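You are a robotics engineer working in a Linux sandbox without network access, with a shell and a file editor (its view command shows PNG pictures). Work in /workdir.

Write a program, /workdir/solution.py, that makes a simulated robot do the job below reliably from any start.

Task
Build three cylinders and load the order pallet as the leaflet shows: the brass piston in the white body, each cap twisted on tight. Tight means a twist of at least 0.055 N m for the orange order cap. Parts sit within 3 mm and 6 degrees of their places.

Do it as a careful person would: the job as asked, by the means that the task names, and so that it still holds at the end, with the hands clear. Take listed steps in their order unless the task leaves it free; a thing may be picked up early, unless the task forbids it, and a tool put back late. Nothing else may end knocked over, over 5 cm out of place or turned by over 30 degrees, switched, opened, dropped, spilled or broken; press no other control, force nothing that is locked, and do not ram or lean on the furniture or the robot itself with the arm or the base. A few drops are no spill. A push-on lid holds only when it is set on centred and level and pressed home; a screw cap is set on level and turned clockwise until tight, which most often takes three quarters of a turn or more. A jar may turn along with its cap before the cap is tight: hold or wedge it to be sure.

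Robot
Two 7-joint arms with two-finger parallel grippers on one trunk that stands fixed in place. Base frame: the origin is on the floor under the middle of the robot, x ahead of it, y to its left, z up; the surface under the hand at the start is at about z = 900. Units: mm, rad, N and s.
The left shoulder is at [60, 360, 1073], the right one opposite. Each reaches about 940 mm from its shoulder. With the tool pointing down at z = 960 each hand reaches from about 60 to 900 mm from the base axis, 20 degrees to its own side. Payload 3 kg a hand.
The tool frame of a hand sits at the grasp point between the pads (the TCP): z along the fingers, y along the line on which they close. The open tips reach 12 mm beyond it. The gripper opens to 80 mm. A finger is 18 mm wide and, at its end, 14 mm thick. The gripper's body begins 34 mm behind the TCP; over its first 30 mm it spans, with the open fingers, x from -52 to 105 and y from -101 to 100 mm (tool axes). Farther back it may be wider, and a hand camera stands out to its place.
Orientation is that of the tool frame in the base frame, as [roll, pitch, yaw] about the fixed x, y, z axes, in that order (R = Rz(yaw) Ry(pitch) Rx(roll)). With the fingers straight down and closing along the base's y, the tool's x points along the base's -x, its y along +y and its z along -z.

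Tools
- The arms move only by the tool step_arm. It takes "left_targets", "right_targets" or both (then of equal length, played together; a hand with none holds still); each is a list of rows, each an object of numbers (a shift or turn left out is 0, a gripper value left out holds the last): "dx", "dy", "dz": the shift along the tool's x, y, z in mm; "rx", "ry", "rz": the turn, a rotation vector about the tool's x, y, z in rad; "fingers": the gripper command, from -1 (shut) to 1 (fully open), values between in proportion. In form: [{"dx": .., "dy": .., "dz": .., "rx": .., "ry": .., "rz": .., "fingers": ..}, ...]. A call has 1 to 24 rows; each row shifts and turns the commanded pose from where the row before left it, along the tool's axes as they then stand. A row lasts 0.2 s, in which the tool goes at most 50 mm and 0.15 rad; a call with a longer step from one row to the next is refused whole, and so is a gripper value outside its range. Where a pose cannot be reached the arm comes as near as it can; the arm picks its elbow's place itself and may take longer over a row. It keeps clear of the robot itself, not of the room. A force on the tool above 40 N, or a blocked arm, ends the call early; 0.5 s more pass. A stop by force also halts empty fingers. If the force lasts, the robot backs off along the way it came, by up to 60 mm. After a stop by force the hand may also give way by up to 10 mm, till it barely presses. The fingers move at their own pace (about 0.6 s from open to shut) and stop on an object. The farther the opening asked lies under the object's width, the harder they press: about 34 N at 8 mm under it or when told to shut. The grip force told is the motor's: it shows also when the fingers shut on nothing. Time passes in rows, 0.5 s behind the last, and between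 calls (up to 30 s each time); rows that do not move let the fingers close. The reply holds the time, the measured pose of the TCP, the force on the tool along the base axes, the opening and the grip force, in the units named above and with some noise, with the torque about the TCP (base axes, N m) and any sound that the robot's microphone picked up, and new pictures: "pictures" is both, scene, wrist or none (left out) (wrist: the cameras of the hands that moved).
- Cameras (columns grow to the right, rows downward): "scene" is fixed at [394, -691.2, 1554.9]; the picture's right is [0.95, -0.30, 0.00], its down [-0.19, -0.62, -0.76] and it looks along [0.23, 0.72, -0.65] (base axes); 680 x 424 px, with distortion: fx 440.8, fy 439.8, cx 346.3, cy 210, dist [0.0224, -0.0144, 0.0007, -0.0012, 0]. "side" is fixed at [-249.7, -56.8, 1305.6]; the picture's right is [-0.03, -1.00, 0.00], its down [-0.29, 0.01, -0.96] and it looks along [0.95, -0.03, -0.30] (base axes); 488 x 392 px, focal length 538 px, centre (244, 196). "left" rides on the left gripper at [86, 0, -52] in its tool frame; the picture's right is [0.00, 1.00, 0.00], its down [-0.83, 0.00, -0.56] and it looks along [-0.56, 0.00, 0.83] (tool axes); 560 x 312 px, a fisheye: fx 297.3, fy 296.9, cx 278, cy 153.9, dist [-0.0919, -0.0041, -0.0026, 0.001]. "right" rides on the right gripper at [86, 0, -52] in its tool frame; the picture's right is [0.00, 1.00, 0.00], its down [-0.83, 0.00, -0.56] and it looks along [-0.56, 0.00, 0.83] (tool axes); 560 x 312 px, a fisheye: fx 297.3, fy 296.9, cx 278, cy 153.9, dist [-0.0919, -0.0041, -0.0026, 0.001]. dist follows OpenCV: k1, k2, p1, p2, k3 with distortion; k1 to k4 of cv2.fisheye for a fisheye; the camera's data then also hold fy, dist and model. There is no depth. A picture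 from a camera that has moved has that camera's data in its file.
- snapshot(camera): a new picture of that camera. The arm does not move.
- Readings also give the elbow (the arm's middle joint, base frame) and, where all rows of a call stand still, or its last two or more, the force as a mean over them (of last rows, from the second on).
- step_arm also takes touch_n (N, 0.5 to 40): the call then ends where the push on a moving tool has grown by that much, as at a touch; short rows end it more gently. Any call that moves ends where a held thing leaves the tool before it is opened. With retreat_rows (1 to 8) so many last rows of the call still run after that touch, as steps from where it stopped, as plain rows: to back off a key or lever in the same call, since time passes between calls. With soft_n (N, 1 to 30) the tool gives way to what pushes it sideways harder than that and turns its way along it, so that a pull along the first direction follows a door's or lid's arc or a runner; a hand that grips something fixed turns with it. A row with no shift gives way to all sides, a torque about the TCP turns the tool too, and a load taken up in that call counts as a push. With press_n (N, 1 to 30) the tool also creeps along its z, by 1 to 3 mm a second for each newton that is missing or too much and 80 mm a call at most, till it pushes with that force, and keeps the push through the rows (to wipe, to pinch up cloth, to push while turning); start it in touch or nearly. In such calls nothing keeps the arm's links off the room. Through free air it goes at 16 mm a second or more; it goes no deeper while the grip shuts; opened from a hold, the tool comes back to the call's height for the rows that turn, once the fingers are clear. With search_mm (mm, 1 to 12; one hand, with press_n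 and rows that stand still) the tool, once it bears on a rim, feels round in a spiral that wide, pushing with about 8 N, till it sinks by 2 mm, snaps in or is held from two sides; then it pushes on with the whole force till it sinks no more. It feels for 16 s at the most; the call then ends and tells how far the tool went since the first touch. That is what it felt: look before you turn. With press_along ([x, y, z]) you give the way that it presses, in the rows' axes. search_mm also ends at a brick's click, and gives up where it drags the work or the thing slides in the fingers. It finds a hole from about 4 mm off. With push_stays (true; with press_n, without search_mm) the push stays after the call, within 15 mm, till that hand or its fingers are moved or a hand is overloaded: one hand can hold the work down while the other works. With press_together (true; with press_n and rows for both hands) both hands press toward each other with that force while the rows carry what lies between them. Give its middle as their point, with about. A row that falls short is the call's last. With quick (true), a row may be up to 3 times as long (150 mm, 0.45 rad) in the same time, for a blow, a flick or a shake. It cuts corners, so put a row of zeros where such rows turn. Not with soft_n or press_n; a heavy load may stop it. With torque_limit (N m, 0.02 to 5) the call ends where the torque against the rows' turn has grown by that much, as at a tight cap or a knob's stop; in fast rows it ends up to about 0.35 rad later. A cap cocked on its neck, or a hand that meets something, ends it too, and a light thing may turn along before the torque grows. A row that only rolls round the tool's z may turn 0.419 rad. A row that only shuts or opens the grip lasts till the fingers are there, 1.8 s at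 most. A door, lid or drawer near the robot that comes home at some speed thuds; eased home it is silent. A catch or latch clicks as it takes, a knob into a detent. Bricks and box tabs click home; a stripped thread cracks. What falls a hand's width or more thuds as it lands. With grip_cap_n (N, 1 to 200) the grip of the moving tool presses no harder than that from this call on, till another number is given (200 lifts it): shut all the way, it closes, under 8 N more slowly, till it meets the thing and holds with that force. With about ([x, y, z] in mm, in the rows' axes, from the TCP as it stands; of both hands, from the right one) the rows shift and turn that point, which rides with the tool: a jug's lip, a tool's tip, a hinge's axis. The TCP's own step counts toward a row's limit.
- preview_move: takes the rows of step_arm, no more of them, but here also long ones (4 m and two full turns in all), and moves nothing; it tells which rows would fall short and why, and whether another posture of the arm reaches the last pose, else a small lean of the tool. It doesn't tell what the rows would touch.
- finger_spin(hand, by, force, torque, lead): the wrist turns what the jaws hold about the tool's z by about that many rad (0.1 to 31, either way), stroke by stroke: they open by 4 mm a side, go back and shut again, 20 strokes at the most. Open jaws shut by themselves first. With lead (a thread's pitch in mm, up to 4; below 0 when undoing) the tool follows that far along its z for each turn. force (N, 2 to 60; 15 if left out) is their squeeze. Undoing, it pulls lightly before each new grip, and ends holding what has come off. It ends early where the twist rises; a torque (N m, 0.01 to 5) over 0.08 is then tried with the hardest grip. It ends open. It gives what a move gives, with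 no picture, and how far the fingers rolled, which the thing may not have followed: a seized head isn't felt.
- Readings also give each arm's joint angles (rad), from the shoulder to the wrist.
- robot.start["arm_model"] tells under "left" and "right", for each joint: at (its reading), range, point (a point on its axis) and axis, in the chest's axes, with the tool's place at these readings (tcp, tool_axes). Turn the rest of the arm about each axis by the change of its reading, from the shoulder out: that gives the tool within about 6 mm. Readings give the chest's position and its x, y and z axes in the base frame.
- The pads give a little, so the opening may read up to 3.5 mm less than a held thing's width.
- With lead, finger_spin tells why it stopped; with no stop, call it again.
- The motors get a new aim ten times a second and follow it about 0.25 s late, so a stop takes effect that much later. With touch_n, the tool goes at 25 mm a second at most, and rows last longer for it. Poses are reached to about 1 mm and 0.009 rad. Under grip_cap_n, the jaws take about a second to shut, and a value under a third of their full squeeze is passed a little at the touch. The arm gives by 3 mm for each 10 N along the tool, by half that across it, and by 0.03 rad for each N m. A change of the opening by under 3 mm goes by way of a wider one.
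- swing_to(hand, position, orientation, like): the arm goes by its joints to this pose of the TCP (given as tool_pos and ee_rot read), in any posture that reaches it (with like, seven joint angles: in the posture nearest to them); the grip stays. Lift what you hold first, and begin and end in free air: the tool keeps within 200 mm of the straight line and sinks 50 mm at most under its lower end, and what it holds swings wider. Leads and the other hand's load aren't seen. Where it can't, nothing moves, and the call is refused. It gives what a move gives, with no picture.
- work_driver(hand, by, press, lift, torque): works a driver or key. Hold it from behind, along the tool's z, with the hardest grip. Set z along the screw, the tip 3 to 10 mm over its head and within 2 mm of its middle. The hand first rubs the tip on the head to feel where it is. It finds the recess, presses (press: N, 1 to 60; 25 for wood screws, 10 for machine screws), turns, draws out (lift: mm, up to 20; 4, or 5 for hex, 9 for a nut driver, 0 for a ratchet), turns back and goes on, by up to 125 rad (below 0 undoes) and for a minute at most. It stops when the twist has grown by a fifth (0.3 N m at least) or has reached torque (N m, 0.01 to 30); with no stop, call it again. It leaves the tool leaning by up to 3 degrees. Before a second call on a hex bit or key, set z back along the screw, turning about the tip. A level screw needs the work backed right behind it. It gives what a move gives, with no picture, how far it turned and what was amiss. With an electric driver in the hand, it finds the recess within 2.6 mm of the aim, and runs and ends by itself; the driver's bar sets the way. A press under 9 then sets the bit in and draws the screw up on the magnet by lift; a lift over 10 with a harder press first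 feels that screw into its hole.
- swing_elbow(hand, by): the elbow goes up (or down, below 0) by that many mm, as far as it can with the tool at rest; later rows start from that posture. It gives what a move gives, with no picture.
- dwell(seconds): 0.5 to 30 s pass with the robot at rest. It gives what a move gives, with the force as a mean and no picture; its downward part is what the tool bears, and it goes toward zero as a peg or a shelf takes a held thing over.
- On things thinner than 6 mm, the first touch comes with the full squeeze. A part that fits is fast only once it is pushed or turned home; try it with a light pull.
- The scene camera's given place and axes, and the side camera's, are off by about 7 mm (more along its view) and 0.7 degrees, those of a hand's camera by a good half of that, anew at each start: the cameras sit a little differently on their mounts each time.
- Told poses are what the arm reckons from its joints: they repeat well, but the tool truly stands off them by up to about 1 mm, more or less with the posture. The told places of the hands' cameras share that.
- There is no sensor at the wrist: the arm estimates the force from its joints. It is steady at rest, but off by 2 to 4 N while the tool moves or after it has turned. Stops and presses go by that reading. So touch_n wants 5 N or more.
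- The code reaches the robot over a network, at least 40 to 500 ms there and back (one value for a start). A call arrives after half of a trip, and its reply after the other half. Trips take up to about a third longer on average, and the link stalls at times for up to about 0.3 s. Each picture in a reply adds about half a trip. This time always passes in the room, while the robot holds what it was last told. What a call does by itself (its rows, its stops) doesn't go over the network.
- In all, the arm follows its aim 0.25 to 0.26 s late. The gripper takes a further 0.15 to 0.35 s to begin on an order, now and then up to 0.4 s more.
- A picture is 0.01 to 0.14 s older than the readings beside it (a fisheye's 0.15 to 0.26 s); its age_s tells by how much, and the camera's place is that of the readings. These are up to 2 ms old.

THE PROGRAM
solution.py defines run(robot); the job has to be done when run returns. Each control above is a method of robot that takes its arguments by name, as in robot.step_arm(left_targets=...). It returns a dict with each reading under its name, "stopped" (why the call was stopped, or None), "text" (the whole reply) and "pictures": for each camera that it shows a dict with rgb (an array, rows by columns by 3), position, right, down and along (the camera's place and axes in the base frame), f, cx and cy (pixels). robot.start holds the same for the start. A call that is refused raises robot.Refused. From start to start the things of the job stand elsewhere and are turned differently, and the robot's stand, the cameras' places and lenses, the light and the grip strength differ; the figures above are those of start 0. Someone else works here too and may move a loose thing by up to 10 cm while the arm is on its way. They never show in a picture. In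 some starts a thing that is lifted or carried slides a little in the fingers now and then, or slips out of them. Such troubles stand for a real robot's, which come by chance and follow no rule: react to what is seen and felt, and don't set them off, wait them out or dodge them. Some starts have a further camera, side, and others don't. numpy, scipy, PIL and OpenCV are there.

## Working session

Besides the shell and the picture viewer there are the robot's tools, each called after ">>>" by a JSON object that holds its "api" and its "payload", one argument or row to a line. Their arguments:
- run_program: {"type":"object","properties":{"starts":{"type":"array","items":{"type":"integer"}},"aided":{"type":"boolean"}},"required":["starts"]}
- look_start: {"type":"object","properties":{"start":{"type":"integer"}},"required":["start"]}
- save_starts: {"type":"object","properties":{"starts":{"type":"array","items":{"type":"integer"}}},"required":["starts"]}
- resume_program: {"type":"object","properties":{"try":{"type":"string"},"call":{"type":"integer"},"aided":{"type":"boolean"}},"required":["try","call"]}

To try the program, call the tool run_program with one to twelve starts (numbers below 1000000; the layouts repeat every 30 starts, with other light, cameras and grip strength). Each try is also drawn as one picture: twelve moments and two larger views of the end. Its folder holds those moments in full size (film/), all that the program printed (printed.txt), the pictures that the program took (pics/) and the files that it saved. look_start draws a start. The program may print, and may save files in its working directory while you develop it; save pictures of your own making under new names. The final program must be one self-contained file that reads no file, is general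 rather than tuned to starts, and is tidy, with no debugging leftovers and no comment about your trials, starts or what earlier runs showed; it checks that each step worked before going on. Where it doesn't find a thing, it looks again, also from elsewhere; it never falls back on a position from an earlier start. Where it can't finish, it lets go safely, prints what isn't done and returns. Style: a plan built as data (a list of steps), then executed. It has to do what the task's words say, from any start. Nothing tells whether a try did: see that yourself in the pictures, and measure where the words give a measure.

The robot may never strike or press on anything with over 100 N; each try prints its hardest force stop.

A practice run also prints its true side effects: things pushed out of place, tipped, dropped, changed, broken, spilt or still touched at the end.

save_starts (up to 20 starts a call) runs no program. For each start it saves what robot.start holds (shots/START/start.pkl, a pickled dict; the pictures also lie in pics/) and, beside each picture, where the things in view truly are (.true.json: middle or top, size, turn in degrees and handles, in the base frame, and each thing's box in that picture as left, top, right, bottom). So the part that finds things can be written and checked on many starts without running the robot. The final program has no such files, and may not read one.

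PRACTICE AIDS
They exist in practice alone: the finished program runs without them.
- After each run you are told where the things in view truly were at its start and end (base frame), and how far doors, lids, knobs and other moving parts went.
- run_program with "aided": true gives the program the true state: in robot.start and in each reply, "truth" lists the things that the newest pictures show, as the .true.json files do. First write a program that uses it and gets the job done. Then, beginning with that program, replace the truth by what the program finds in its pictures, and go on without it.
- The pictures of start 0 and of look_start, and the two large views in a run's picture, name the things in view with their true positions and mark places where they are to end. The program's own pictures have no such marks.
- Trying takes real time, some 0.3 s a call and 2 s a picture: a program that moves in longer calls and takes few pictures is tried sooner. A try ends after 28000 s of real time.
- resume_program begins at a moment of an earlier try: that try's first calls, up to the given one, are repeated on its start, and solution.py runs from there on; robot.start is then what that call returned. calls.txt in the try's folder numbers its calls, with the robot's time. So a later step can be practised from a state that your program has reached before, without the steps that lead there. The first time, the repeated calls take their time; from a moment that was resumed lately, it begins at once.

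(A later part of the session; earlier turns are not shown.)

```bash
cd /workdir && cat src/a_base.py src/e_arm.py src/f1_cell.py
```

```text
"""Builds three cylinders on the order pallet and loads the data carrier, as the leaflet shows.

Everything is found with the hand cameras, which are first calibrated on the pallet.  Lengths are in
mm.  The pallet's frame has its origin in the middle of the top plate, x toward the leaflet, y to the
left; a part's frame has its origin in the middle of its foot and z along its axis.
"""
import math
from collections import Counter
from copy import copy
from dataclasses import dataclass, field, replace
from itertools import product

import cv2
import numpy as np
from scipy.ndimage import gaussian_filter1d
from scipy.optimize import least_squares
from scipy.spatial.transform import Rotation

# ---------------------------------------------------------------- geometry

UP = np.array([0.0, 0.0, 1.0])


def unit(v):
    return v / (np.linalg.norm(v, axis=-1, keepdims=True) + 1e-12)


def wrap(angle):
    return (angle + math.pi) % (2 * math.pi) - math.pi


def turn(vector):
    return cv2.Rodrigues(np.asarray(vector, float))[0]


def turn_vector(matrix):
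    return Rotation.from_matrix(matrix).as_rotvec()


def swing(a, b):
    """The shortest turn that takes direction a to direction b."""
    axis = np.cross(a, b)
    if np.linalg.norm(axis) < 1e-6:
        axis = np.cross(a, [0.6, 0.8, 0.0])
    return turn(unit(axis) * math.acos(np.clip(a @ b, -1, 1)))


def fingers_down(heading, pitch=0.0):
    """Tool axes with the camera facing along heading and the fingers swung forward by pitch."""
    return turn(UP * heading) @ turn([0, -pitch, 0]) @ np.diag([-1.0, 1.0, -1.0])


@dataclass(frozen=True, eq=False)
class Pose:
    p: np.ndarray
    R: np.ndarray = field(default_factory=lambda: np.eye(3))

    def __call__(self, points):
        return np.asarray(points, float) @ self.R.T + self.p

    def __matmul__(self, other):
        return Pose(self(other.p), self.R @ other.R)

    def local(self, points):
        return (np.asarray(points, float) - self.p) @ self.R

    def inverse(self):
        return Pose(-self.p @ self.R, self.R.T)

    def moved(self, shift):
        return Pose(self.p + shift, self.R)

    def raised(self, height):
        return self.moved(UP * height)

    def at_height(self, z):
        return self.raised(z - self.p[2])

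    def turned(self, angle, about=None):
        """Turned round the vertical through a point."""
        about, R = self.p if about is None else about, turn(UP * angle)
        return Pose(about + R @ (self.p - about), R @ self.R)

    def nudged(self, step):
        """Shifted by step[:3] and turned by step[3:], both along its own axes."""
        return self @ Pose(np.asarray(step[:3], float), turn(step[3:6]))

    def near(self, other, distance, angle):
        """Whether two poses differ by less than this, seen from above."""
        return gap(self.p, other.p) < distance and abs(wrap(self.heading - other.heading)) < angle

    @property
    def axis(self):
        return self.R[:, 2]

    @property
    def lean(self):
        return math.acos(np.clip(self.R[2, 2], -1, 1))

    @property
    def heading(self):
        return math.atan2(-self.R[0, 1], self.R[1, 1])


def flat(x, y, z, heading=0.0):
    return Pose(np.array([x, y, z], float), turn(UP * heading))


def gap(a, b):
    """Distance between two points, seen from above."""
    return math.hypot(a[0] - b[0], a[1] - b[1])


def grid(*ranges):
    return np.stack(np.meshgrid(*ranges, indexing='ij'), -1).reshape(-1, len(ranges)).astype(float)


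def span(low, high, step):
    return np.linspace(low, high, max(2, math.ceil(abs(high - low) / step) + 1))


def spokes(count):
    angles = np.arange(count) * 2 * math.pi / count
    return np.stack([np.cos(angles), np.sin(angles), 0 * angles], 1)


def box_distance(points, low, high):
    """Signed distance from points to an axis-aligned box."""
    out = np.maximum(low - points, points - high)
    return np.linalg.norm(np.maximum(out, 0), axis=-1) + np.minimum(out.max(-1), 0)


def box_hides(eye, points, low, high):
    """Which lines of sight from eye to points pass through an axis-aligned box."""
    way = points - eye + 1e-9
    a, b = (low - eye) / way, (high - eye) / way
    enter, leave = np.minimum(a, b).max(-1), np.maximum(a, b).min(-1)
    return (enter < leave) & (enter < 1) & (leave > 0)


def cylinder_hides(eye, points, radius, bottom, top):
    """Which lines of sight from eye to points pass through a cylinder round the z axis."""
    way = points - eye + 1e-9
    a, b = (bottom - eye[2]) / way[:, 2], (top - eye[2]) / way[:, 2]
    enter, leave = np.maximum(np.minimum(a, b), 0), np.minimum(np.maximum(a, b), 1)
    nearest = np.clip(-(way[:, :2] @ eye[:2]) / (way[:, :2] ** 2).sum(1), enter, leave)
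    return (enter < leave) & (np.linalg.norm(eye[:2] + nearest[:, None] * way[:, :2], axis=1) < radius)

# ---------------------------------------------------------------- driving an arm

SETTLING_ROWS = 3  # a picture is older than the readings beside it, so the hand has to be at rest well before


class Setback(Exception):
    """Something did not go as planned; the step may be tried again."""


class Gone(Setback):
    """A part is not where it was thought to be."""

    def __init__(self, part):
        super().__init__(f'the {part.name} is not where it was seen')
        self.part = part


class Fingers:
    """The fingers as something that blocks the hand camera's sight."""

    def __init__(self, tool, opening):
        self.tool, self.boxes = tool, finger_boxes(opening) + [[-0.7], [0.7]]

    def hides(self, eye, points):
        eye, points = self.tool.local(eye), self.tool.local(points)
        return np.any([box_hides(eye, points, low, high) for low, high in self.boxes], axis=0)


class Arm:
    """One arm.  Its poses are in the common frame, which differs from the told one by a small shift."""

    def __init__(self, robot, name):
        self.robot, self.name, self.reply = robot, name, robot.start
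        chest = Pose(np.array(robot.start['chest position'], float), np.array(robot.start['chest axes'], float).T)
        self.reach = Reach(chest(robot.start['arm_model'][name]['point'][0]))
        self.shift, self.mount = np.zeros(3), np.zeros(6)
        self.balance = white_balance(robot.start['pictures'][name]['rgb'])
        self.aim, self.doubt = self.tool, 1.0
        self.home = Pose(self.reach.shoulder + [340, 40 * self.reach.side, 150], fingers_down(0))
        self.parked_wide = False

    def read(self, key):
        return np.array(self.reply[f'{self.name}_{key}'], float)

    @property
    def tool(self):
        return Pose(self.read('tool_pos') - self.shift, Rotation.from_euler('xyz', self.read('ee_rot')).as_matrix())

    @property
    def opening(self):
        return float(self.read('gripper_width'))

    def shift_frame(self, shift):
        self.shift, self.aim = self.shift + shift, self.aim.moved(-shift)

    def view(self, picture):
        view = View(picture, self.balance)
        view.told = view.told.moved(-self.shift)
        view.camera, view.tool = view.told.nudged(self.mount), self.tool
        view.blockers.append(Fingers(self.tool, self.opening))
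        return view

    def rows(self, rows, **options):
        try:
            self.reply = self.robot.step_arm(**{f'{self.name}_targets': rows}, **options)
        except self.robot.Refused as refusal:
            raise Setback(str(refusal))
        return self.reply['stopped'] or ('out of reach' if 'out of reach' in self.reply['text'] else None)

    def follow(self, poses, opening=None, look=False, **options):
        """Goes through these poses, one a row; tells why it stopped short, if it did."""
        rows, start = [], self.aim
        for before, pose in zip([start, *poses], poses):
            step = before.inverse() @ pose
            rows.append(dict(zip(('dx', 'dy', 'dz', 'rx', 'ry', 'rz'), map(float, (*step.p, *turn_vector(step.R))))))
        rows += [{} for _ in range(SETTLING_ROWS if look else not rows)]
        if opening is not None:
            rows[0]['fingers'] = float(np.clip(opening / 40 - 1, -1, 1))
        for first in range(0, len(rows), 24):
            pictures = 'wrist' if look and first + 24 >= len(rows) else 'none'
            stopped = self.rows(rows[first:first + 24], pictures=pictures, **options)
            if stopped:
                break
        if stopped or 'press_n' in options:
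            self.aim, self.doubt = self.tool, 2.0
        elif poses:
            self.reckon(poses[-1], np.linalg.norm(poses[-1].p - start.p))
        return stopped

    def reckon(self, aim, way):
        """Keeps track of the commanded pose, which is never told: the readings scatter round it."""
        self.aim = aim
        if way > 3 and np.linalg.norm(self.read('contact_force')) < 7:
            error = aim.inverse() @ self.tool
            self.doubt += (way / 250) ** 2 + (50 if np.linalg.norm(error.p) > 2 else 0)
            gain = self.doubt / (self.doubt + 1)
            self.doubt = self.doubt * (1 - gain) + 0.02
            self.aim = aim.nudged(gain * np.concatenate([error.p, turn_vector(error.R)]))

    def go(self, goal, step=42.0, **options):
        return self.follow(self.reach.between(self.aim, goal, step), **options)

    def move(self, goal, **options):
        stopped = self.go(goal, **options)
        if stopped:
            raise Setback(stopped)

    def feel_down(self, goal, step=4.0, look=False):
        """Lines up over goal and goes down to it unless it meets something; tells how far above goal it ended."""
        above = goal.at_height(self.aim.p[2])
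        self.follow(self.reach.between(self.aim, above) + self.reach.between(above, goal, step), look=look, touch_n=6)
        return self.tool.p[2] - goal.p[2]

    def touch(self, tool, depth):
        """How far above tool the hand meets something.  It feels twice: a moving arm may feel what is not there."""
        for step in (1.6, 1.0):
            height = self.feel_down(tool.raised(-depth), step) - depth
        return height

    def press(self, force, poses=None, **options):
        """Bears down with this force, standing still or going through poses."""
        poses = [self.aim] * 5 if poses is None else poses
        return self.follow(poses, press_n=force, press_along=(-self.aim.R[2]).tolist(), **options)

    def twist(self, angle, force):
        """Bears down and turns clockwise round the finger tips; returns the twist that this took, in N m.

        The torque reading has a large offset, so the twist is told by how far it falls once the hand rests.
        """
        about = self.aim([0, 0, FINGER_TIP])
        stopped = self.press(force, [self.aim.turned(-a, about) for a in span(0, angle, 0.11)[1:]])
        if stopped:
            raise Setback(stopped)
        turning = self.read('ft_torque')[2]
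        self.reply = self.robot.dwell(seconds=1.5)
        return turning - self.read('ft_torque')[2]

    def grip(self, opening):
        self.follow([], opening=opening)
        return self.opening

    def look(self):
        """The picture of the last call, or a new one."""
        pictures = self.reply.get('pictures') or {}
        if self.name not in pictures or self.reply.get('looked'):
            pictures = self.robot.snapshot(camera=self.name)['pictures']
        self.reply = {**self.reply, 'looked': True}
        return self.view(pictures[self.name])

# ---------------------------------------------------------------- the work place

TABLE = 900.0
CARRY_HEIGHT = 105.0
HEADINGS = np.radians(np.arange(0, 360, 15))
HOME_JOINTS = [0, -0.5, 0, 2.2, 0, 1.5, 0]


class Cell:
    """The two arms and all that is known of the things on the table."""

    def __init__(self, robot):
        self.robot = robot
        self.arms = [Arm(robot, 'left'), Arm(robot, 'right')]
        self.workers, self.active = [], None  # the arms with calibrated cameras, and the one that moved last
        self.held = None  # the part in the active hand, with its pose in the tool frame
        self.pallet = self.easel = self.site = None
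        self.trays, self.fixtures, self.loose = [], [], []
        self.doubtful = []  # what may be parts that lie in an odd way
        self.stacks = {pocket: [] for pocket in POCKETS}
        self.twists = {pocket: [] for pocket in POCKETS}  # what each pull on a cap took
        self.table = TABLE

    @property
    def loaded(self):
        return [part for stack in self.stacks.values() for part in stack]

    def things(self, *without):
        everything = [self.pallet, self.easel, *self.fixtures, *self.loose, *self.loaded]
        return [thing for thing in everything if thing is not None and thing not in without]

    def cloud(self, *without):
        return np.vstack([np.zeros((0, 3))] + [thing.cloud for thing in self.things(*without)])

    # moving about

    def hub(self, arm, pose, height):
        """A place near pose where the hand can turn freely: nearer the shoulder, and in front of the leaflet."""
        out = (pose.p - arm.reach.shoulder) * [1, 1, 0]
        point = arm.reach.shoulder + unit(out) * np.clip(np.linalg.norm(out), 400, 620)
        if self.site is not None:
            point = self.site(np.minimum(self.site.local(point), [10, math.inf, math.inf]))
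        return Pose(np.array([*point[:2], height]), pose.R)

    def route(self, arm, goal):
        """Poses that lead to goal: up, across at a safe height, and down."""
        start, cloud, reach, best = arm.aim, self.cloud(), arm.reach, (-math.inf, None)
        if gap(start.p, goal.p) < 5 and np.linalg.norm(turn_vector(start.R.T @ goal.R)) < 0.05:
            return reach.between(start, goal)
        low = self.table + CARRY_HEIGHT
        a, b = (pose.at_height(max(pose.p[2], low)) for pose in (start, goal))
        ways = [[]]
        for height in (max(a.p[2], b.p[2]), low + 90):
            near, far = self.hub(arm, a, height), self.hub(arm, b, height)
            ways += [[far], [near], [near, far], [near, Pose(near.p, far.R)], [Pose(far.p, near.R), far]]
        for way in ways:
            stations = [a, *way, b]
            across = [pose for p, q in zip(stations, stations[1:]) for pose in reach.between(p, q)]
            rolls = [reach.posture(pose)[4] for pose in (a, *across)]
            room = min([reach.clearance(pose, 60, cloud, self.table) for pose in across[:-1]], default=40)
            merit = min(room, 15) - 20 * sum(reach.strain(pose) == math.inf for pose in across[:-1])
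            merit -= 100 * (np.abs(np.diff(rolls)).max(initial=0) > 1)
            if merit > best[0]:
                up = reach.between(start, a) if a.p[2] > start.p[2] + 0.5 else []
                best = merit, up + across + (reach.between(b, goal) if b.p[2] > goal.p[2] + 0.5 else [])
            if merit >= 15:
                break
        return best[1]

    def travel(self, arm, goal, opening=None, look=False):
        for other in self.arms:
            if other is not arm:
                self.park(other, wide=gap(goal.p, other.home.p) < 350 or other.parked_wide)
        self.active, arm.parked_wide = arm, False
        for _ in range(2):
            stopped = arm.follow(self.route(arm, goal), opening=opening, look=look)
            if not stopped and np.linalg.norm(arm.tool.p - goal.p) < 3:
                return
            if stopped and stopped != 'out of reach':
                raise Setback(stopped)
            if stopped:
                self.untangle(arm)
        arm.reach.snags.append(goal)
        raise Setback('the arm did not get there')

    def untangle(self, arm):
        """Gets an arm that is stuck at a joint's limit back to its home, in its usual posture."""
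        arm.go(arm.tool.at_height(max(arm.tool.p[2], arm.home.p[2])))
        arm.go(arm.home)
        try:
            arm.reply = self.robot.swing_to(hand=arm.name, position=(arm.home.p + arm.shift).tolist(), like=HOME_JOINTS,
                                            orientation=Rotation.from_matrix(arm.home.R).as_euler('xyz').tolist())
        except self.robot.Refused as refusal:
            raise Setback(str(refusal))
        arm.aim, arm.doubt = arm.tool, 2.0

    def park(self, arm, wide=False):
        """Takes an arm out of the way: to its home, or farther out to its side."""
        goal, arm.parked_wide = arm.home.moved(np.array([-90, 240 * arm.reach.side, 0]) * wide), wide
        if np.linalg.norm(arm.aim.p - goal.p) > 20:
            arm.follow(self.route(arm, goal))

    def viewpoints(self, arm, point, distance, headings, pitches):
        """The tool poses, with their strain, from which the camera sees point in its middle."""
        cloud, found = self.cloud(), []
        for heading in headings:
            for pitch in pitches:
                R = fingers_down(heading, pitch)
                tool = Pose(point - R @ (CAMERA_PLACE + distance * CAMERA_AXIS), R)
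                strain = max(arm.reach.strain(pose) for pose in (tool, tool.raised(15)))
                if strain < 1 and arm.reach.clearance(tool, 80, cloud, self.table) > 18:
                    found.append((strain, tool))
        return found

    def hidden(self, point, tool, *without):
        """Whether a known thing stands between a point and the camera of this tool pose."""
        return any(thing.hides(tool(CAMERA_PLACE), point[None])[0] for thing in self.things(*without))

    def look_at(self, point, distance, heading):
        """A view of point from about this heading, by the arm that finds that easiest, or None."""
        options = []
        for arm in [self.active] if self.held else self.workers or self.arms:
            for strain, tool in self.viewpoints(arm, point, distance, heading + HEADINGS[::2], (-0.15, 0, 0.2)):
                cost = strain + abs(wrap(tool.heading - heading)) + abs(tool.R[2, 0] - 0.15)
                cost += 3 * (distance < 250 and self.hidden(point, tool))
                options.append((cost + 0.5 * (arm is not self.active), arm, tool))
        if not options:
            return None
        _, arm, tool = min(options, key=lambda option: option[0])
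        self.travel(arm, tool, opening=None if self.held else 80, look=True)
        return arm.look()

    # the pallet and the cameras

    def spot_pallet(self, view, expected, within=140):
        """The pallet's pose as this view shows it: close to the expected one, or else within that distance of it."""
        poses = [expected.turned(angle).raised(height) for angle in (-0.05, 0, 0.05) for height in (-8, -4, 0, 4, 8)]
        guesses = [search(PALLET, poses, 18, 2, [view], self.loaded, 3)]
        if guesses[0][0] < 0.5:
            guesses += [far for far in pallet_guesses([view], expected.p[2]) if gap(far[1].p, expected.p) < within]
        fits = [refine(PALLET, pose, [5, 5, 5, 0.02, 0.02, 0.05], [view], self.loaded, (5, 3, 2))
                for _, pose in guesses[:3]]
        pose, share = max(fits, key=lambda fit: fit[1])
        return pose if share > 0.6 else None

    def set_pallet(self, pose):
        """Notes where the pallet is now; its load goes along."""
        pose = flat(*pose.p, pose.heading)
        for thing in self.loaded:
            thing.pose = pose @ self.pallet.pose.inverse() @ thing.pose
        self.pallet = Thing(PALLET, pose, 'pallet')

    def recheck_pallet(self):
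        """Looks whether the pallet is still where it was, and follows it if it has been moved."""
        known = self.pallet.pose
        for distance, heading in ((290, 0), (400, 0.8), (400, -0.8)):
            view = self.look_at(known.p, distance, known.heading + heading)
            pose = view and self.spot_pallet(view, known)
            if pose:
                return self.set_pallet(view.level(pose, np.zeros(3), known.p[2]))
        raise Setback('the pallet was not found')

    def find_pallet(self):
        """Finds the pallet in two pictures that agree: a single one may show the pallet printed on the leaflet."""
        pictures, top = self.robot.start['pictures'], self.table + PALLET_HEIGHT
        hands = [arm.view(pictures[arm.name]) for arm in self.arms if arm.name in pictures]
        fixed = [View(picture) for name, picture in pictures.items() if name in ('scene', 'side')]
        guesses = pallet_guesses(hands, top)[:2] + pallet_guesses(fixed, top)[:2]
        guesses = [pose for score, pose in sorted(guesses, key=lambda guess: -guess[0]) if score > 0.45]
        sweep = [flat(550, y, top) for y in (0, 300, -300)]
        for guess in guesses + sweep:
            for distance in (460, 370) if guess in sweep else (370, 400):
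                view = self.look_at(guess.p, distance, guess.heading)
                pose = view and self.spot_pallet(view, guess, 500)
                if pose is None:
                    break
                if guess not in sweep and pose.near(guess, 40, 0.2):
                    self.set_pallet(pose.at_height(top))
                    self.site = self.pallet.pose.at_height(self.table)
                    self.easel = Thing(EASEL, self.site @ flat(130, 35, 0), 'leaflet')
                    return
                guess = flat(*pose.p[:2], top, pose.heading)
        raise Setback('the pallet was not found')

    def calibration_poses(self, arm):
        """Reachable views of the pallet that differ as much as they can, in the order of their headings."""
        pallet, options = self.pallet.pose, []
        for distance, pitches in ((175, (0, 0.3)), (185, (-0.3,)), (270, (0,))):
            headings = pallet.heading + np.radians(np.arange(-120, 121, 30))
            options += [(distance, tool) for _, tool in self.viewpoints(arm, pallet.p, distance, headings, pitches)]
        marks = [np.array([*tool.R[:, 1], 2 * tool.R[2, 0], distance / 130]) for distance, tool in options]
        chosen = list(range(min(1, len(options))))
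        while chosen and len(chosen) < min(8, len(options)):
            chosen.append(int(np.argmax([min(np.linalg.norm(m - marks[i]) for i in chosen) for m in marks])))
        return sorted((options[i][1] for i in chosen), key=arm.reach.heading)

    def touch_pallet(self, arm):
        """The height of the pallet's plate, felt with the shut fingers."""
        pallet = self.pallet.pose
        headings = pallet.heading + np.array(sorted(wrap(HEADINGS), key=abs))
        poses = [Pose(pallet([8, 0, FINGER_TIP]), fingers_down(heading)) for heading in headings]
        tool = min(poses, key=lambda pose: arm.reach.strain(pose.raised(60)))
        if arm.reach.strain(tool.raised(60)) == math.inf:
            return None
        self.travel(arm, tool.raised(14), opening=0)
        height = arm.touch(tool, 9)
        arm.go(tool.raised(40))
        return pallet.p[2] + height if abs(height) < 8 else None

    def calibrate(self, arm):
        """Finds how this arm's camera sits on its mount; returns the pallet's pose as this arm tells it."""
        seen, last = [], self.pallet.pose
        for tool in self.calibration_poses(arm):
            self.travel(arm, tool, opening=80, look=True)
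            view = arm.look()
            pose = self.spot_pallet(view, last)
            if pose is None:
                continue
            if not pose.near(last, 30, 0.1):
                raise Setback('the pallet has moved')
            seen.append((view, find_edges(PALLET, pose, view, self.loaded, 2)))
            last = flat(*pose.p, pose.heading)
        if len(seen) < 4:
            return None
        felt = self.touch_pallet(arm)
        start = self.pallet.pose.at_height(felt or self.pallet.pose.p[2])

        def errors(x):
            return np.concatenate([misses(view, start.nudged(x[:6]), marks, view.told.nudged(x[6:]))
                                   for view, marks in seen])

        x, spread = np.zeros(12), np.array([5, 5, 0 if felt else 1, 0, 0, 0.03, 3, 3, 3, 0.01, 0.01, 0.01])
        for scale in (20, 3, 0.7):
            x = solve(errors, x, spread, scale)
        if np.median(np.abs(errors(x))) > 0.8:
            raise Setback('the views of the pallet disagree')
        arm.mount = x[6:]
        return start.nudged(x[:6])

    def set_up(self):
        """Calibrates each arm that reaches the pallet, and brings both into one frame."""
        nearest = sorted(self.arms, key=lambda arm: gap(arm.reach.shoulder, self.pallet.pose.p))
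        for arm in nearest:
            if arm in self.workers or self.workers and gap(arm.reach.shoulder, self.pallet.pose.p) > 800:
                continue
            pose = self.calibrate(arm)
            if pose is None:
                continue
            if self.workers:
                arm.shift_frame(pose.p - self.pallet.pose.p)
            else:
                self.set_pallet(pose)
                self.table = pose.p[2] - PALLET_HEIGHT
                self.site = self.pallet.pose.at_height(self.table)
            self.workers.append(arm)
        if not self.workers:
            raise Setback('no camera could be calibrated')
```

```bash
cd /workdir && cat src/f2_scout.py src/g1_plan.py
```

```text
# ---------------------------------------------------------------- looking for the parts

SURE, FAINT = 0.6, 0.3
CAP_LEAN = 0.15  # of a cap that rests on a tray's rim
SIDES = (0.0, 0.9, -0.9)  # headings to look from, in the pallet's frame
# the places to look at from each of these sides
SURVEYS = [
    [(0, 260), (130, 260), (100, 20), (-30, 20), (-10, -210), (160, -230)],
    [(200, -240), (60, -300), (-60, -150), (90, -40), (-60, 120), (60, 200), (100, 350)],
    [(200, 320), (0, 350), (80, 120), (-70, 20), (90, -40), (20, -180), (100, -330)],
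]


class Scout(Cell):
    """Finds and measures the things round the pallet."""

    def scan(self, places, side):
        views = [self.look_at(self.site([x, y, 0]), 290, self.site.heading + side) for x, y in places]
        return [view for view in views if view is not None]

    def find_fixtures(self, views):
        """Finds the leaflet, the trays and the key set, which the hand has to keep clear of."""
        def near(shape, x, y):
            return locate(shape, self.site @ flat(x, y, 0), views, [self.pallet])

        self.easel = near(EASEL, 142, 35) or self.easel
        self.trays = [tray for tray in (near(PARTS_TRAY, 10, -206), near(BODY_TRAY, 10, 168)) if tray]
        self.fixtures = [thing for thing in (*self.trays, near(KEY_SET, 117, 54)) if thing]

    def floor(self, points):
        """The height of what lies under these points: table, tray, pallet or its load."""
        z = np.full(np.shape(points)[:-1], self.table)
        for tray in self.trays:
            z = np.where((np.abs(tray.pose.local(points)[..., :2]) < tray.shape.half).all(-1), z + TRAY_FLOOR, z)
        local = self.pallet.pose.local(points)[..., :2]
        z = np.where((np.abs(local) < [55, 83]).all(-1), self.pallet.pose.p[2], z)
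        z = z - POCKET_DEPTH * (np.linalg.norm(np.abs(local) - POCKETS['green'], axis=-1) < POCKET_RADIUS - 6)
        for part in self.loaded:
            over = np.linalg.norm(part.pose.local(points)[..., :2], axis=-1) < part.shape.radius
            z = np.maximum(z, over * (part.shape.radius > 15) * (part.pose.p[2] + part.shape.height))
        return z

    def grounded(self, point):
        return np.array([*point[:2], float(self.floor(point))])

    def rests(self, part, point):
        """The poses in which a part may rest at point: as it was seen, and a cap also leaning on a tray's rim."""
        if part.name != 'cap' or part.fallen:
            return [resting(part.shape, self.grounded(point), part.pose.axis)]
        poses = [resting(part.shape, self.grounded(point), UP)]
        for tray in self.trays:
            local = tray.pose.local(point)
            beyond = np.abs(local[:2]) - tray.shape.half
            k = beyond.argmax()
            if -24 < beyond[k] < 22:
                away = tray.pose.R[:, k] * np.sign(local[k] * beyond[k])
                poses.append(resting(part.shape, self.grounded(point), unit(UP + CAP_LEAN * away)))
        return poses

    def match(self, name, point, views, radius=8):
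        """The part of this kind that best explains the views near point: upright if it can be, else fallen."""
        shape, ground = KINDS[name].shape, self.grounded(point)
        blockers, middle = self.things(*self.loose), UP * shape.height / 2
        views = sorted((view for view in views if view.sees(ground[None] + middle, blockers)[0]),
                       key=lambda view: np.linalg.norm(view.camera.p - ground))[:3]
        score, pose = search(shape, [resting(shape, ground, UP)], radius, 1.6, views, blockers)
        if 0.12 < score < 0.8:
            poses = [resting(shape, ground, axis) for axis in fallen_axes(shape)]
            _, fallen = search(shape, poses, 6, 2, views, blockers)
            poses = [fallen.turned(angle, fallen(middle)) for angle in (-0.17, 0, 0.17)]
            other, fallen = search(shape, poses, 1, 1, views, blockers)
            if other > score + 0.08:
                score, pose = other, fallen
        score, pose = search(shape, [pose], 1, 0.5, views, blockers)
        return Thing(shape, pose, name, score)

    def measure(self, part, views, radius):
        """Corrects a loose part's pose from close views; returns how well it fits them."""
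        shape, blockers, middle = part.shape, self.things(part), UP * part.shape.height / 2
        score, pose = search(shape, [part.pose], radius, 1, views, blockers, 2.5)
        fits, spread = [], [3, 3, 1, 0, 0, 0.2 * part.fallen]
        for rest in self.rests(part, pose(middle)):
            pose, share = refine(shape, rest, spread, views, blockers, (5, 3, 2), Pose(rest(middle)))
            fits.append((share, views[-1].level(pose, middle, rest(middle)[2])))
        share, pose = max(fits, key=lambda fit: fit[0])
        if min(score, share) > FAINT:
            part.pose = pose
        return min(score, share)

    def spots(self, names, views):
        """For each kind of part, the places where the views show something of its tone and size."""
        points = plane(self.site, np.arange(-150, 330, 2), np.arange(-420, 460, 2))
        points[..., 2] = self.floor(points) + 9
        vacant = np.ones(points.shape[:2], bool)
        for part in self.loose:
            vacant &= np.linalg.norm((points - part.middle)[..., :2], axis=2) > part.shape.radius
        spots = {name: [] for name in names}
        for view in views:
            pixels, way = view.project(points), points - view.camera.p
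            clear = vacant & view.shows(pixels) & (np.linalg.norm(way, axis=2) < np.minimum(-1.9 * way[..., 2], 430))
            clear[clear] = view.sees(points[clear], self.things(*self.loose))
            for name in names:
                shape = KINDS[name].shape
                image = sample(salience(view, shape.tone), pixels) * clear
                for spot in peaks(image, shape.radius / 3, int(shape.radius) | 1, 0.1, 24):
                    if all(gap(points[spot], other) > 5 for other in spots[name]):
                        spots[name].append(points[spot])
        return spots

    def has_room(self, part):
        """Whether a part can be there at all.  On a body only its own cap is sought: a bore looks like a spring."""
        for stack in filter(None, self.stacks.values()):
            own = part.name == 'cap' and not part.fallen and stack[-1].name != 'cap'
            if gap(part.middle, stack[0].middle) < stack[0].shape.radius and not own:
                return False
        boxes = [box_distance(thing.pose.local(part.middle), *box)
                 for thing in (self.easel, *self.fixtures) for box in thing.shape.boxes]
        radius = part.shape.radius
        apart = [math.dist(part.middle, other.middle) / (radius + other.shape.radius) for other in self.loose]
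        return min(boxes) > 3 and min(apart, default=1) > 0.6

    def witnesses(self, part, views):
        """How many of the views show a part clearly."""
        blockers = self.things(part)
        return sum(contrast(part.shape, part.pose, grid([-1, 0, 1], [-1, 0, 1], [0]), [view], blockers).max() > SURE
                   for view in views)

    def verify(self, part):
        """Takes a close look at a supposed part; tells whether it is real."""
        view = self.look_at(part.middle, 190, self.site.heading) or self.look_at(part.middle, 300, self.site.heading)
        if view is None:
            return False
        seen = self.match(part.name, part.middle, [view])
        part.pose, part.score = seen.pose, self.measure(seen, [view], 2)
        return part.score > SURE

    def missing(self, needed):
        return needed - Counter(part.name for part in (*self.loose, *self.loaded))

    def add_parts(self, views, needed):
        """Notes the missing parts that the views show; what only one view shows is looked at closely first."""
        spots = self.spots(self.missing(needed), views)
        found = [self.match(name, spot, views) for name in spots for spot in spots[name]]
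        looks = 0
        for part in sorted(found, key=lambda part: -part.score):
            refuted = any(other.name == part.name and gap(other.middle, part.middle) < 10 for other in self.doubtful)
            if part.score < 0.45 or refuted or not self.missing(needed)[part.name] or not self.has_room(part):
                continue
            if part.score > 0.75 and self.witnesses(part, views) > 1:
                self.loose.append(part)
            elif looks < 4:
                looks += 1
                (self.loose if self.verify(part) else self.doubtful).append(part)

    def survey(self, needed):
        """Finds the loose parts anew, from more and more sides as long as one is missing."""
        self.loose, self.doubtful, views = [], [], []
        for side, places in zip(SIDES, SURVEYS):
            views += self.scan(places, side)
            if len(self.fixtures) < 3:
                self.find_fixtures(views)
            self.add_parts(views, needed)
            if not self.missing(needed):
                return

    def seek(self, needed, name, near):
        """Looks for a missing part round a point, and then everywhere."""
        self.doubtful, views = [], []
        for side in SIDES:
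            views += self.scan([self.site.local(near)[:2]], side)
            self.add_parts(views, Counter({name: needed[name]}))
            if not self.missing(needed)[name]:
                return
        self.survey(needed)

    def trust(self, name):
        """For want of a better one, takes the likeliest of the doubtful parts of this kind for real."""
        parts = [part for part in self.doubtful if part.name == name and part.score > FAINT and self.has_room(part)]
        if parts:
            self.loose.append(max(parts, key=lambda part: part.score))

# ---------------------------------------------------------------- choosing grasps

FINE_HEADINGS = np.radians(np.arange(0, 360, 10))
PITCHES = (0, 0.1, -0.1, 0.2, -0.2, 0.3, -0.3, 0.4, -0.4)
STEEP_PITCHES = (0.5, -0.5, -0.6, -0.7, -0.85)
RIGHTING_LEAN = 0.62
AWKWARD, RELAY_COST = 7, 3  # a part whose grasp costs more than the first may go by way of a tray, for the second
TWIST_HOLD = 5.3
PULL = 0.3  # a cap is turned in pulls of this angle


@dataclass
class Grasp:
    cost: float
    arm: Arm = None
    part: Thing = None
    grip: Pose = None  # the tool in the part's frame
    opening: float = 0.0


NO_GRASP = Grasp(math.inf)


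def cheapest(grasps):
    return min(grasps, key=lambda grasp: grasp.cost)


def finger_drop(R):
    """How far the lowest corner of the finger tips lies under the TCP."""
    return -FINGER_TIP * R[2, 2] + FINGER_HALF * abs(R[2, 0])


def standing_grip(hold, heading, pitch):
    R = fingers_down(heading, pitch)
    return Pose(UP * max(hold, FINGER_HALF * abs(R[2, 0]) + 1) - FINGER_TIP * R[:, 2], R)


def styles(name, pitches):
    """The ways to grip a standing part, as cost, height of the finger tips and pitch, the best first.

    Fingers that are swung forward bring the camera down, where it measures worse.
    """
    return sorted((5.5 * abs(pitch) + pitch + 1.2 * rank, hold, pitch)
                  for rank, hold in enumerate(KINDS[name].holds) for pitch in pitches)


def lying_grip(part, way, pitch):
    """The grip across a lying part, with the camera facing along its axis (way 1) or against it (way -1)."""
    axis, floor = way * part.pose.axis, part.cloud[:, 2].min()
    R = fingers_down(math.atan2(axis[1], axis[0]), pitch)
    point = part.pose(UP * KINDS[part.name].lying_hold)
    beyond = np.clip((point[2] - floor - 0.8 - FINGER_HALF * abs(R[2, 0])) / -R[2, 2], 0, 5)
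    return part.pose.inverse() @ Pose(point - (FINGER_TIP - beyond) * R[:, 2], R)


def grip_families(part, hold, pitch):
    """Lists of grips on a part; within each list the part sits in the hand in the same way."""
    if abs(part.pose.axis[2]) < 0.7:
        return [[lying_grip(part, way, pitch)] for way in (1, -1)]
    foot = Pose(np.zeros(3)).nudged([0, 0, part.shape.height, math.pi, 0, 0] if part.fallen else np.zeros(6))
    return [[foot @ standing_grip(hold, heading, pitch) for heading in FINE_HEADINGS]]


class Planner(Scout):
    """Chooses how to take parts and where to turn the hand."""

    def rate(self, arm, tool, name, opening, cloud, limit=math.inf):
        """How awkward a pose for gripping or letting go is: 0 if easy, inf if impossible or worse than limit."""
        cost = arm.reach.strain(tool)
        if cost < limit:
            cost = max(cost, arm.reach.strain(tool.at_height(self.table + CARRY_HEIGHT)))
        if cost >= limit:
            return math.inf
        room = arm.reach.clearance(tool, opening, cloud, self.table, (opening - KINDS[name].width) / 2)
        return cost + 0.4 * max(0, 8 - room) + 6 * max(0, 1.5 - room) if room > -1 else math.inf

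    def turning(self, tool):
        return 0.05 * abs(wrap(tool.heading - self.site.heading))

    def best_grasp(self, arm, part, grips):
        best, cloud, width = NO_GRASP, self.cloud(part), KINDS[part.name].width
        openings = ((width + 14, 0), (width + 6, 0.8)) if arm in self.workers else ((width + 20, 3),)
        for grip in grips:
            tool = part.pose @ grip
            for opening, cost in openings:
                cost += self.turning(tool)
                cost += self.rate(arm, tool, part.name, opening, cloud, best.cost - cost)
                if cost < best.cost:
                    cost += sum(1.5 * self.hidden(part.middle, tool.raised(height), part) for height in (30, 75))
                if cost < best.cost:
                    best = Grasp(cost, arm, part, grip, opening)
        return best

    def best_setting(self, arm, name, tools, cloud, liking=None):
        """The cost of the easiest of these poses for letting a part go, and that pose."""
        best = math.inf, None
        for tool in tools:
            cost = (liking or self.turning)(tool)
            cost += self.rate(arm, tool, name, KINDS[name].width + 9, cloud, best[0] - cost)
            if cost < best[0]:
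                best = cost, tool
        return best

    def mouth(self, pocket):
        """The middle of the opening that the next part goes into."""
        stack = self.stacks[pocket]
        return stack[0].pose(UP * stack[0].shape.height) if stack else self.pallet.pose([*POCKETS[pocket], 0])

    def seated(self, name, pocket):
        return Thing(KINDS[name].shape, Pose(self.mouth(pocket) - UP * KINDS[name].sink), name)

    def pocket_setting(self, arm, name, held, pocket):
        goal = self.mouth(pocket) - UP * KINDS[name].entered
        tools = [flat(*goal, heading) @ held.inverse() for heading in HEADINGS]
        return self.best_setting(arm, name, tools, self.cloud(*self.stacks[pocket]))

    def direct_grasp(self, part, pocket):
        """The grasp with which one arm can best take a part straight to its place."""
        best = NO_GRASP
        for cost, hold, pitch in () if part.fallen else styles(part.name, PITCHES):
            for arm in self.workers:
                extra = cost + 0.3 * (arm is not self.active)
                if extra < best.cost:
                    extra += self.pocket_setting(arm, part.name, standing_grip(hold, 0, pitch).inverse(), pocket)[0]
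                if extra < best.cost:
                    grasp = self.best_grasp(arm, part, [standing_grip(hold, h, pitch) for h in FINE_HEADINGS])
                    best = cheapest([best, replace(grasp, cost=grasp.cost + extra)])
        return best

    def free_spots(self, *without):
        """Places on the trays' floors, the roomiest first."""
        cloud = self.cloud(*without)
        cloud = cloud[cloud[:, 2] < self.table + 60]
        spots = [spot for tray in self.trays for spot in
                 tray.pose(grid(*(span(32 - half, half - 32, 22) for half in tray.shape.half), [TRAY_FLOOR]))]
        rooms = [np.linalg.norm(cloud[:, :2] - spot[:2], axis=1).min() for spot in spots]
        return [spots[i] for i in np.argsort(rooms)[::-1] if rooms[i] > 26]

    def resting_tools(self, held, shape, spot, pitch):
        """Tool poses of this pitch at which a held part just touches down at spot."""
        tools = []
        for heading in HEADINGS:
            tool = Pose(np.zeros(3), fingers_down(heading, pitch))
            part = Thing(shape, tool @ held)
            lift = max(-part.cloud[:, 2].min(), finger_drop(tool.R) + 0.8)
            tools.append(tool.moved(spot - part.middle * [1, 1, 0] + UP * lift))
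        return tools

    def tray_setting(self, arm, name, held, spot, cloud):
        """How best to let a held part go at spot.

        That is so nearly upright that it comes to stand; failing that, lying with its top toward the
        shoulder, from where it can be stood up.
        """
        shape, low, high = KINDS[name].shape, min(STEEP_PITCHES), max(STEEP_PITCHES)
        axis = -held.axis if name == 'spring' and held.axis[2] > 0 else held.axis
        upright = math.atan2(-axis[0], -axis[2])
        for pitch in dict.fromkeys(float(np.clip(upright, low + k, high - k)) for k in (0, 0.1, 0.2)):
            if abs(pitch - upright) < RIGHTING_LEAN:
                cost, tool = self.best_setting(arm, name, self.resting_tools(held, shape, spot, pitch), cloud)
                if tool is not None:
                    return cost + 5 * abs(pitch - upright), tool
        lying = upright - math.copysign(math.pi / 2 + droop(shape), upright)
        if not low - 0.3 < lying < high + 0.3:
            return math.inf, None
        inward = unit((arm.reach.shoulder - spot) * [1, 1, 0])
        return self.best_setting(arm, name, self.resting_tools(held, shape, spot, np.clip(lying, low, high)), cloud,
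                                 lambda tool: 14 - 2 * (tool @ held).axis @ inward)

    def relay_grasp(self, part):
        """The grasp with which a part can best be taken to a tray, and stood up there if it has fallen."""
        best, spots, cloud = NO_GRASP, self.free_spots(part)[:8], self.cloud(part)
        for _, hold, pitch in styles(part.name, PITCHES + STEEP_PITCHES):
            for arm, grips in product(self.arms, grip_families(part, hold, pitch)):
                grasp = self.best_grasp(arm, part, grips) if abs(pitch) < best.cost else NO_GRASP
                if grasp.cost + abs(pitch) < best.cost:
                    costs = [self.tray_setting(arm, part.name, grasp.grip.inverse(), spot, cloud)[0] for spot in spots]
                    grasp.cost += abs(pitch) + min(costs, default=math.inf)
                    best = cheapest([best, grasp])
        return best

    def rescue_grasp(self):
        """The grasp on a part beside the pallet that could hardly be gripped once the bodies are loaded, or None."""
        later = copy(self)
        later.stacks = {pocket: [self.seated(f'{pocket} body', pocket)] for pocket in CYLINDERS}
        for part in self.loose:
            if 'body' not in part.name and gap(part.middle, self.pallet.pose.p) < 170:
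                cost = later.direct_grasp(part, 'white').cost
                if cost > AWKWARD and (grasp := self.relay_grasp(part)).cost + RELAY_COST < cost:
                    return grasp
        return None

    def best_stroke(self, pocket):
        """The arm, the first tool pose and the number of pulls for the best clockwise turn of a cap."""
        cloud, seat = self.cloud(*self.stacks[pocket]), Pose(self.stacks[pocket][-1].pose.p)
        best, step = (math.inf,), FINE_HEADINGS[1]
        for pitch in PITCHES[:5]:
            for arm in self.workers:
                extra = 8 * abs(pitch) + 0.3 * (arm is not self.active)
                if extra >= best[0]:
                    continue
                tools = [seat @ standing_grip(TWIST_HOLD, -heading, pitch) for heading in FINE_HEADINGS]
                costs = 2 * [self.rate(arm, tool, 'cap', 52, cloud) for tool in tools]
                for first, tool in enumerate(tools):
                    for count in (8, 11, 14):
                        cost = extra + max(costs[first:first + count + 1]) + (14 - count) / 6 + self.turning(tool)
                        if cost < best[0]:
                            best = cost, arm, tool, int(count * step / PULL)
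        if best[0] == math.inf:
            raise Setback('the cap is out of reach')
        return best[1:]
```

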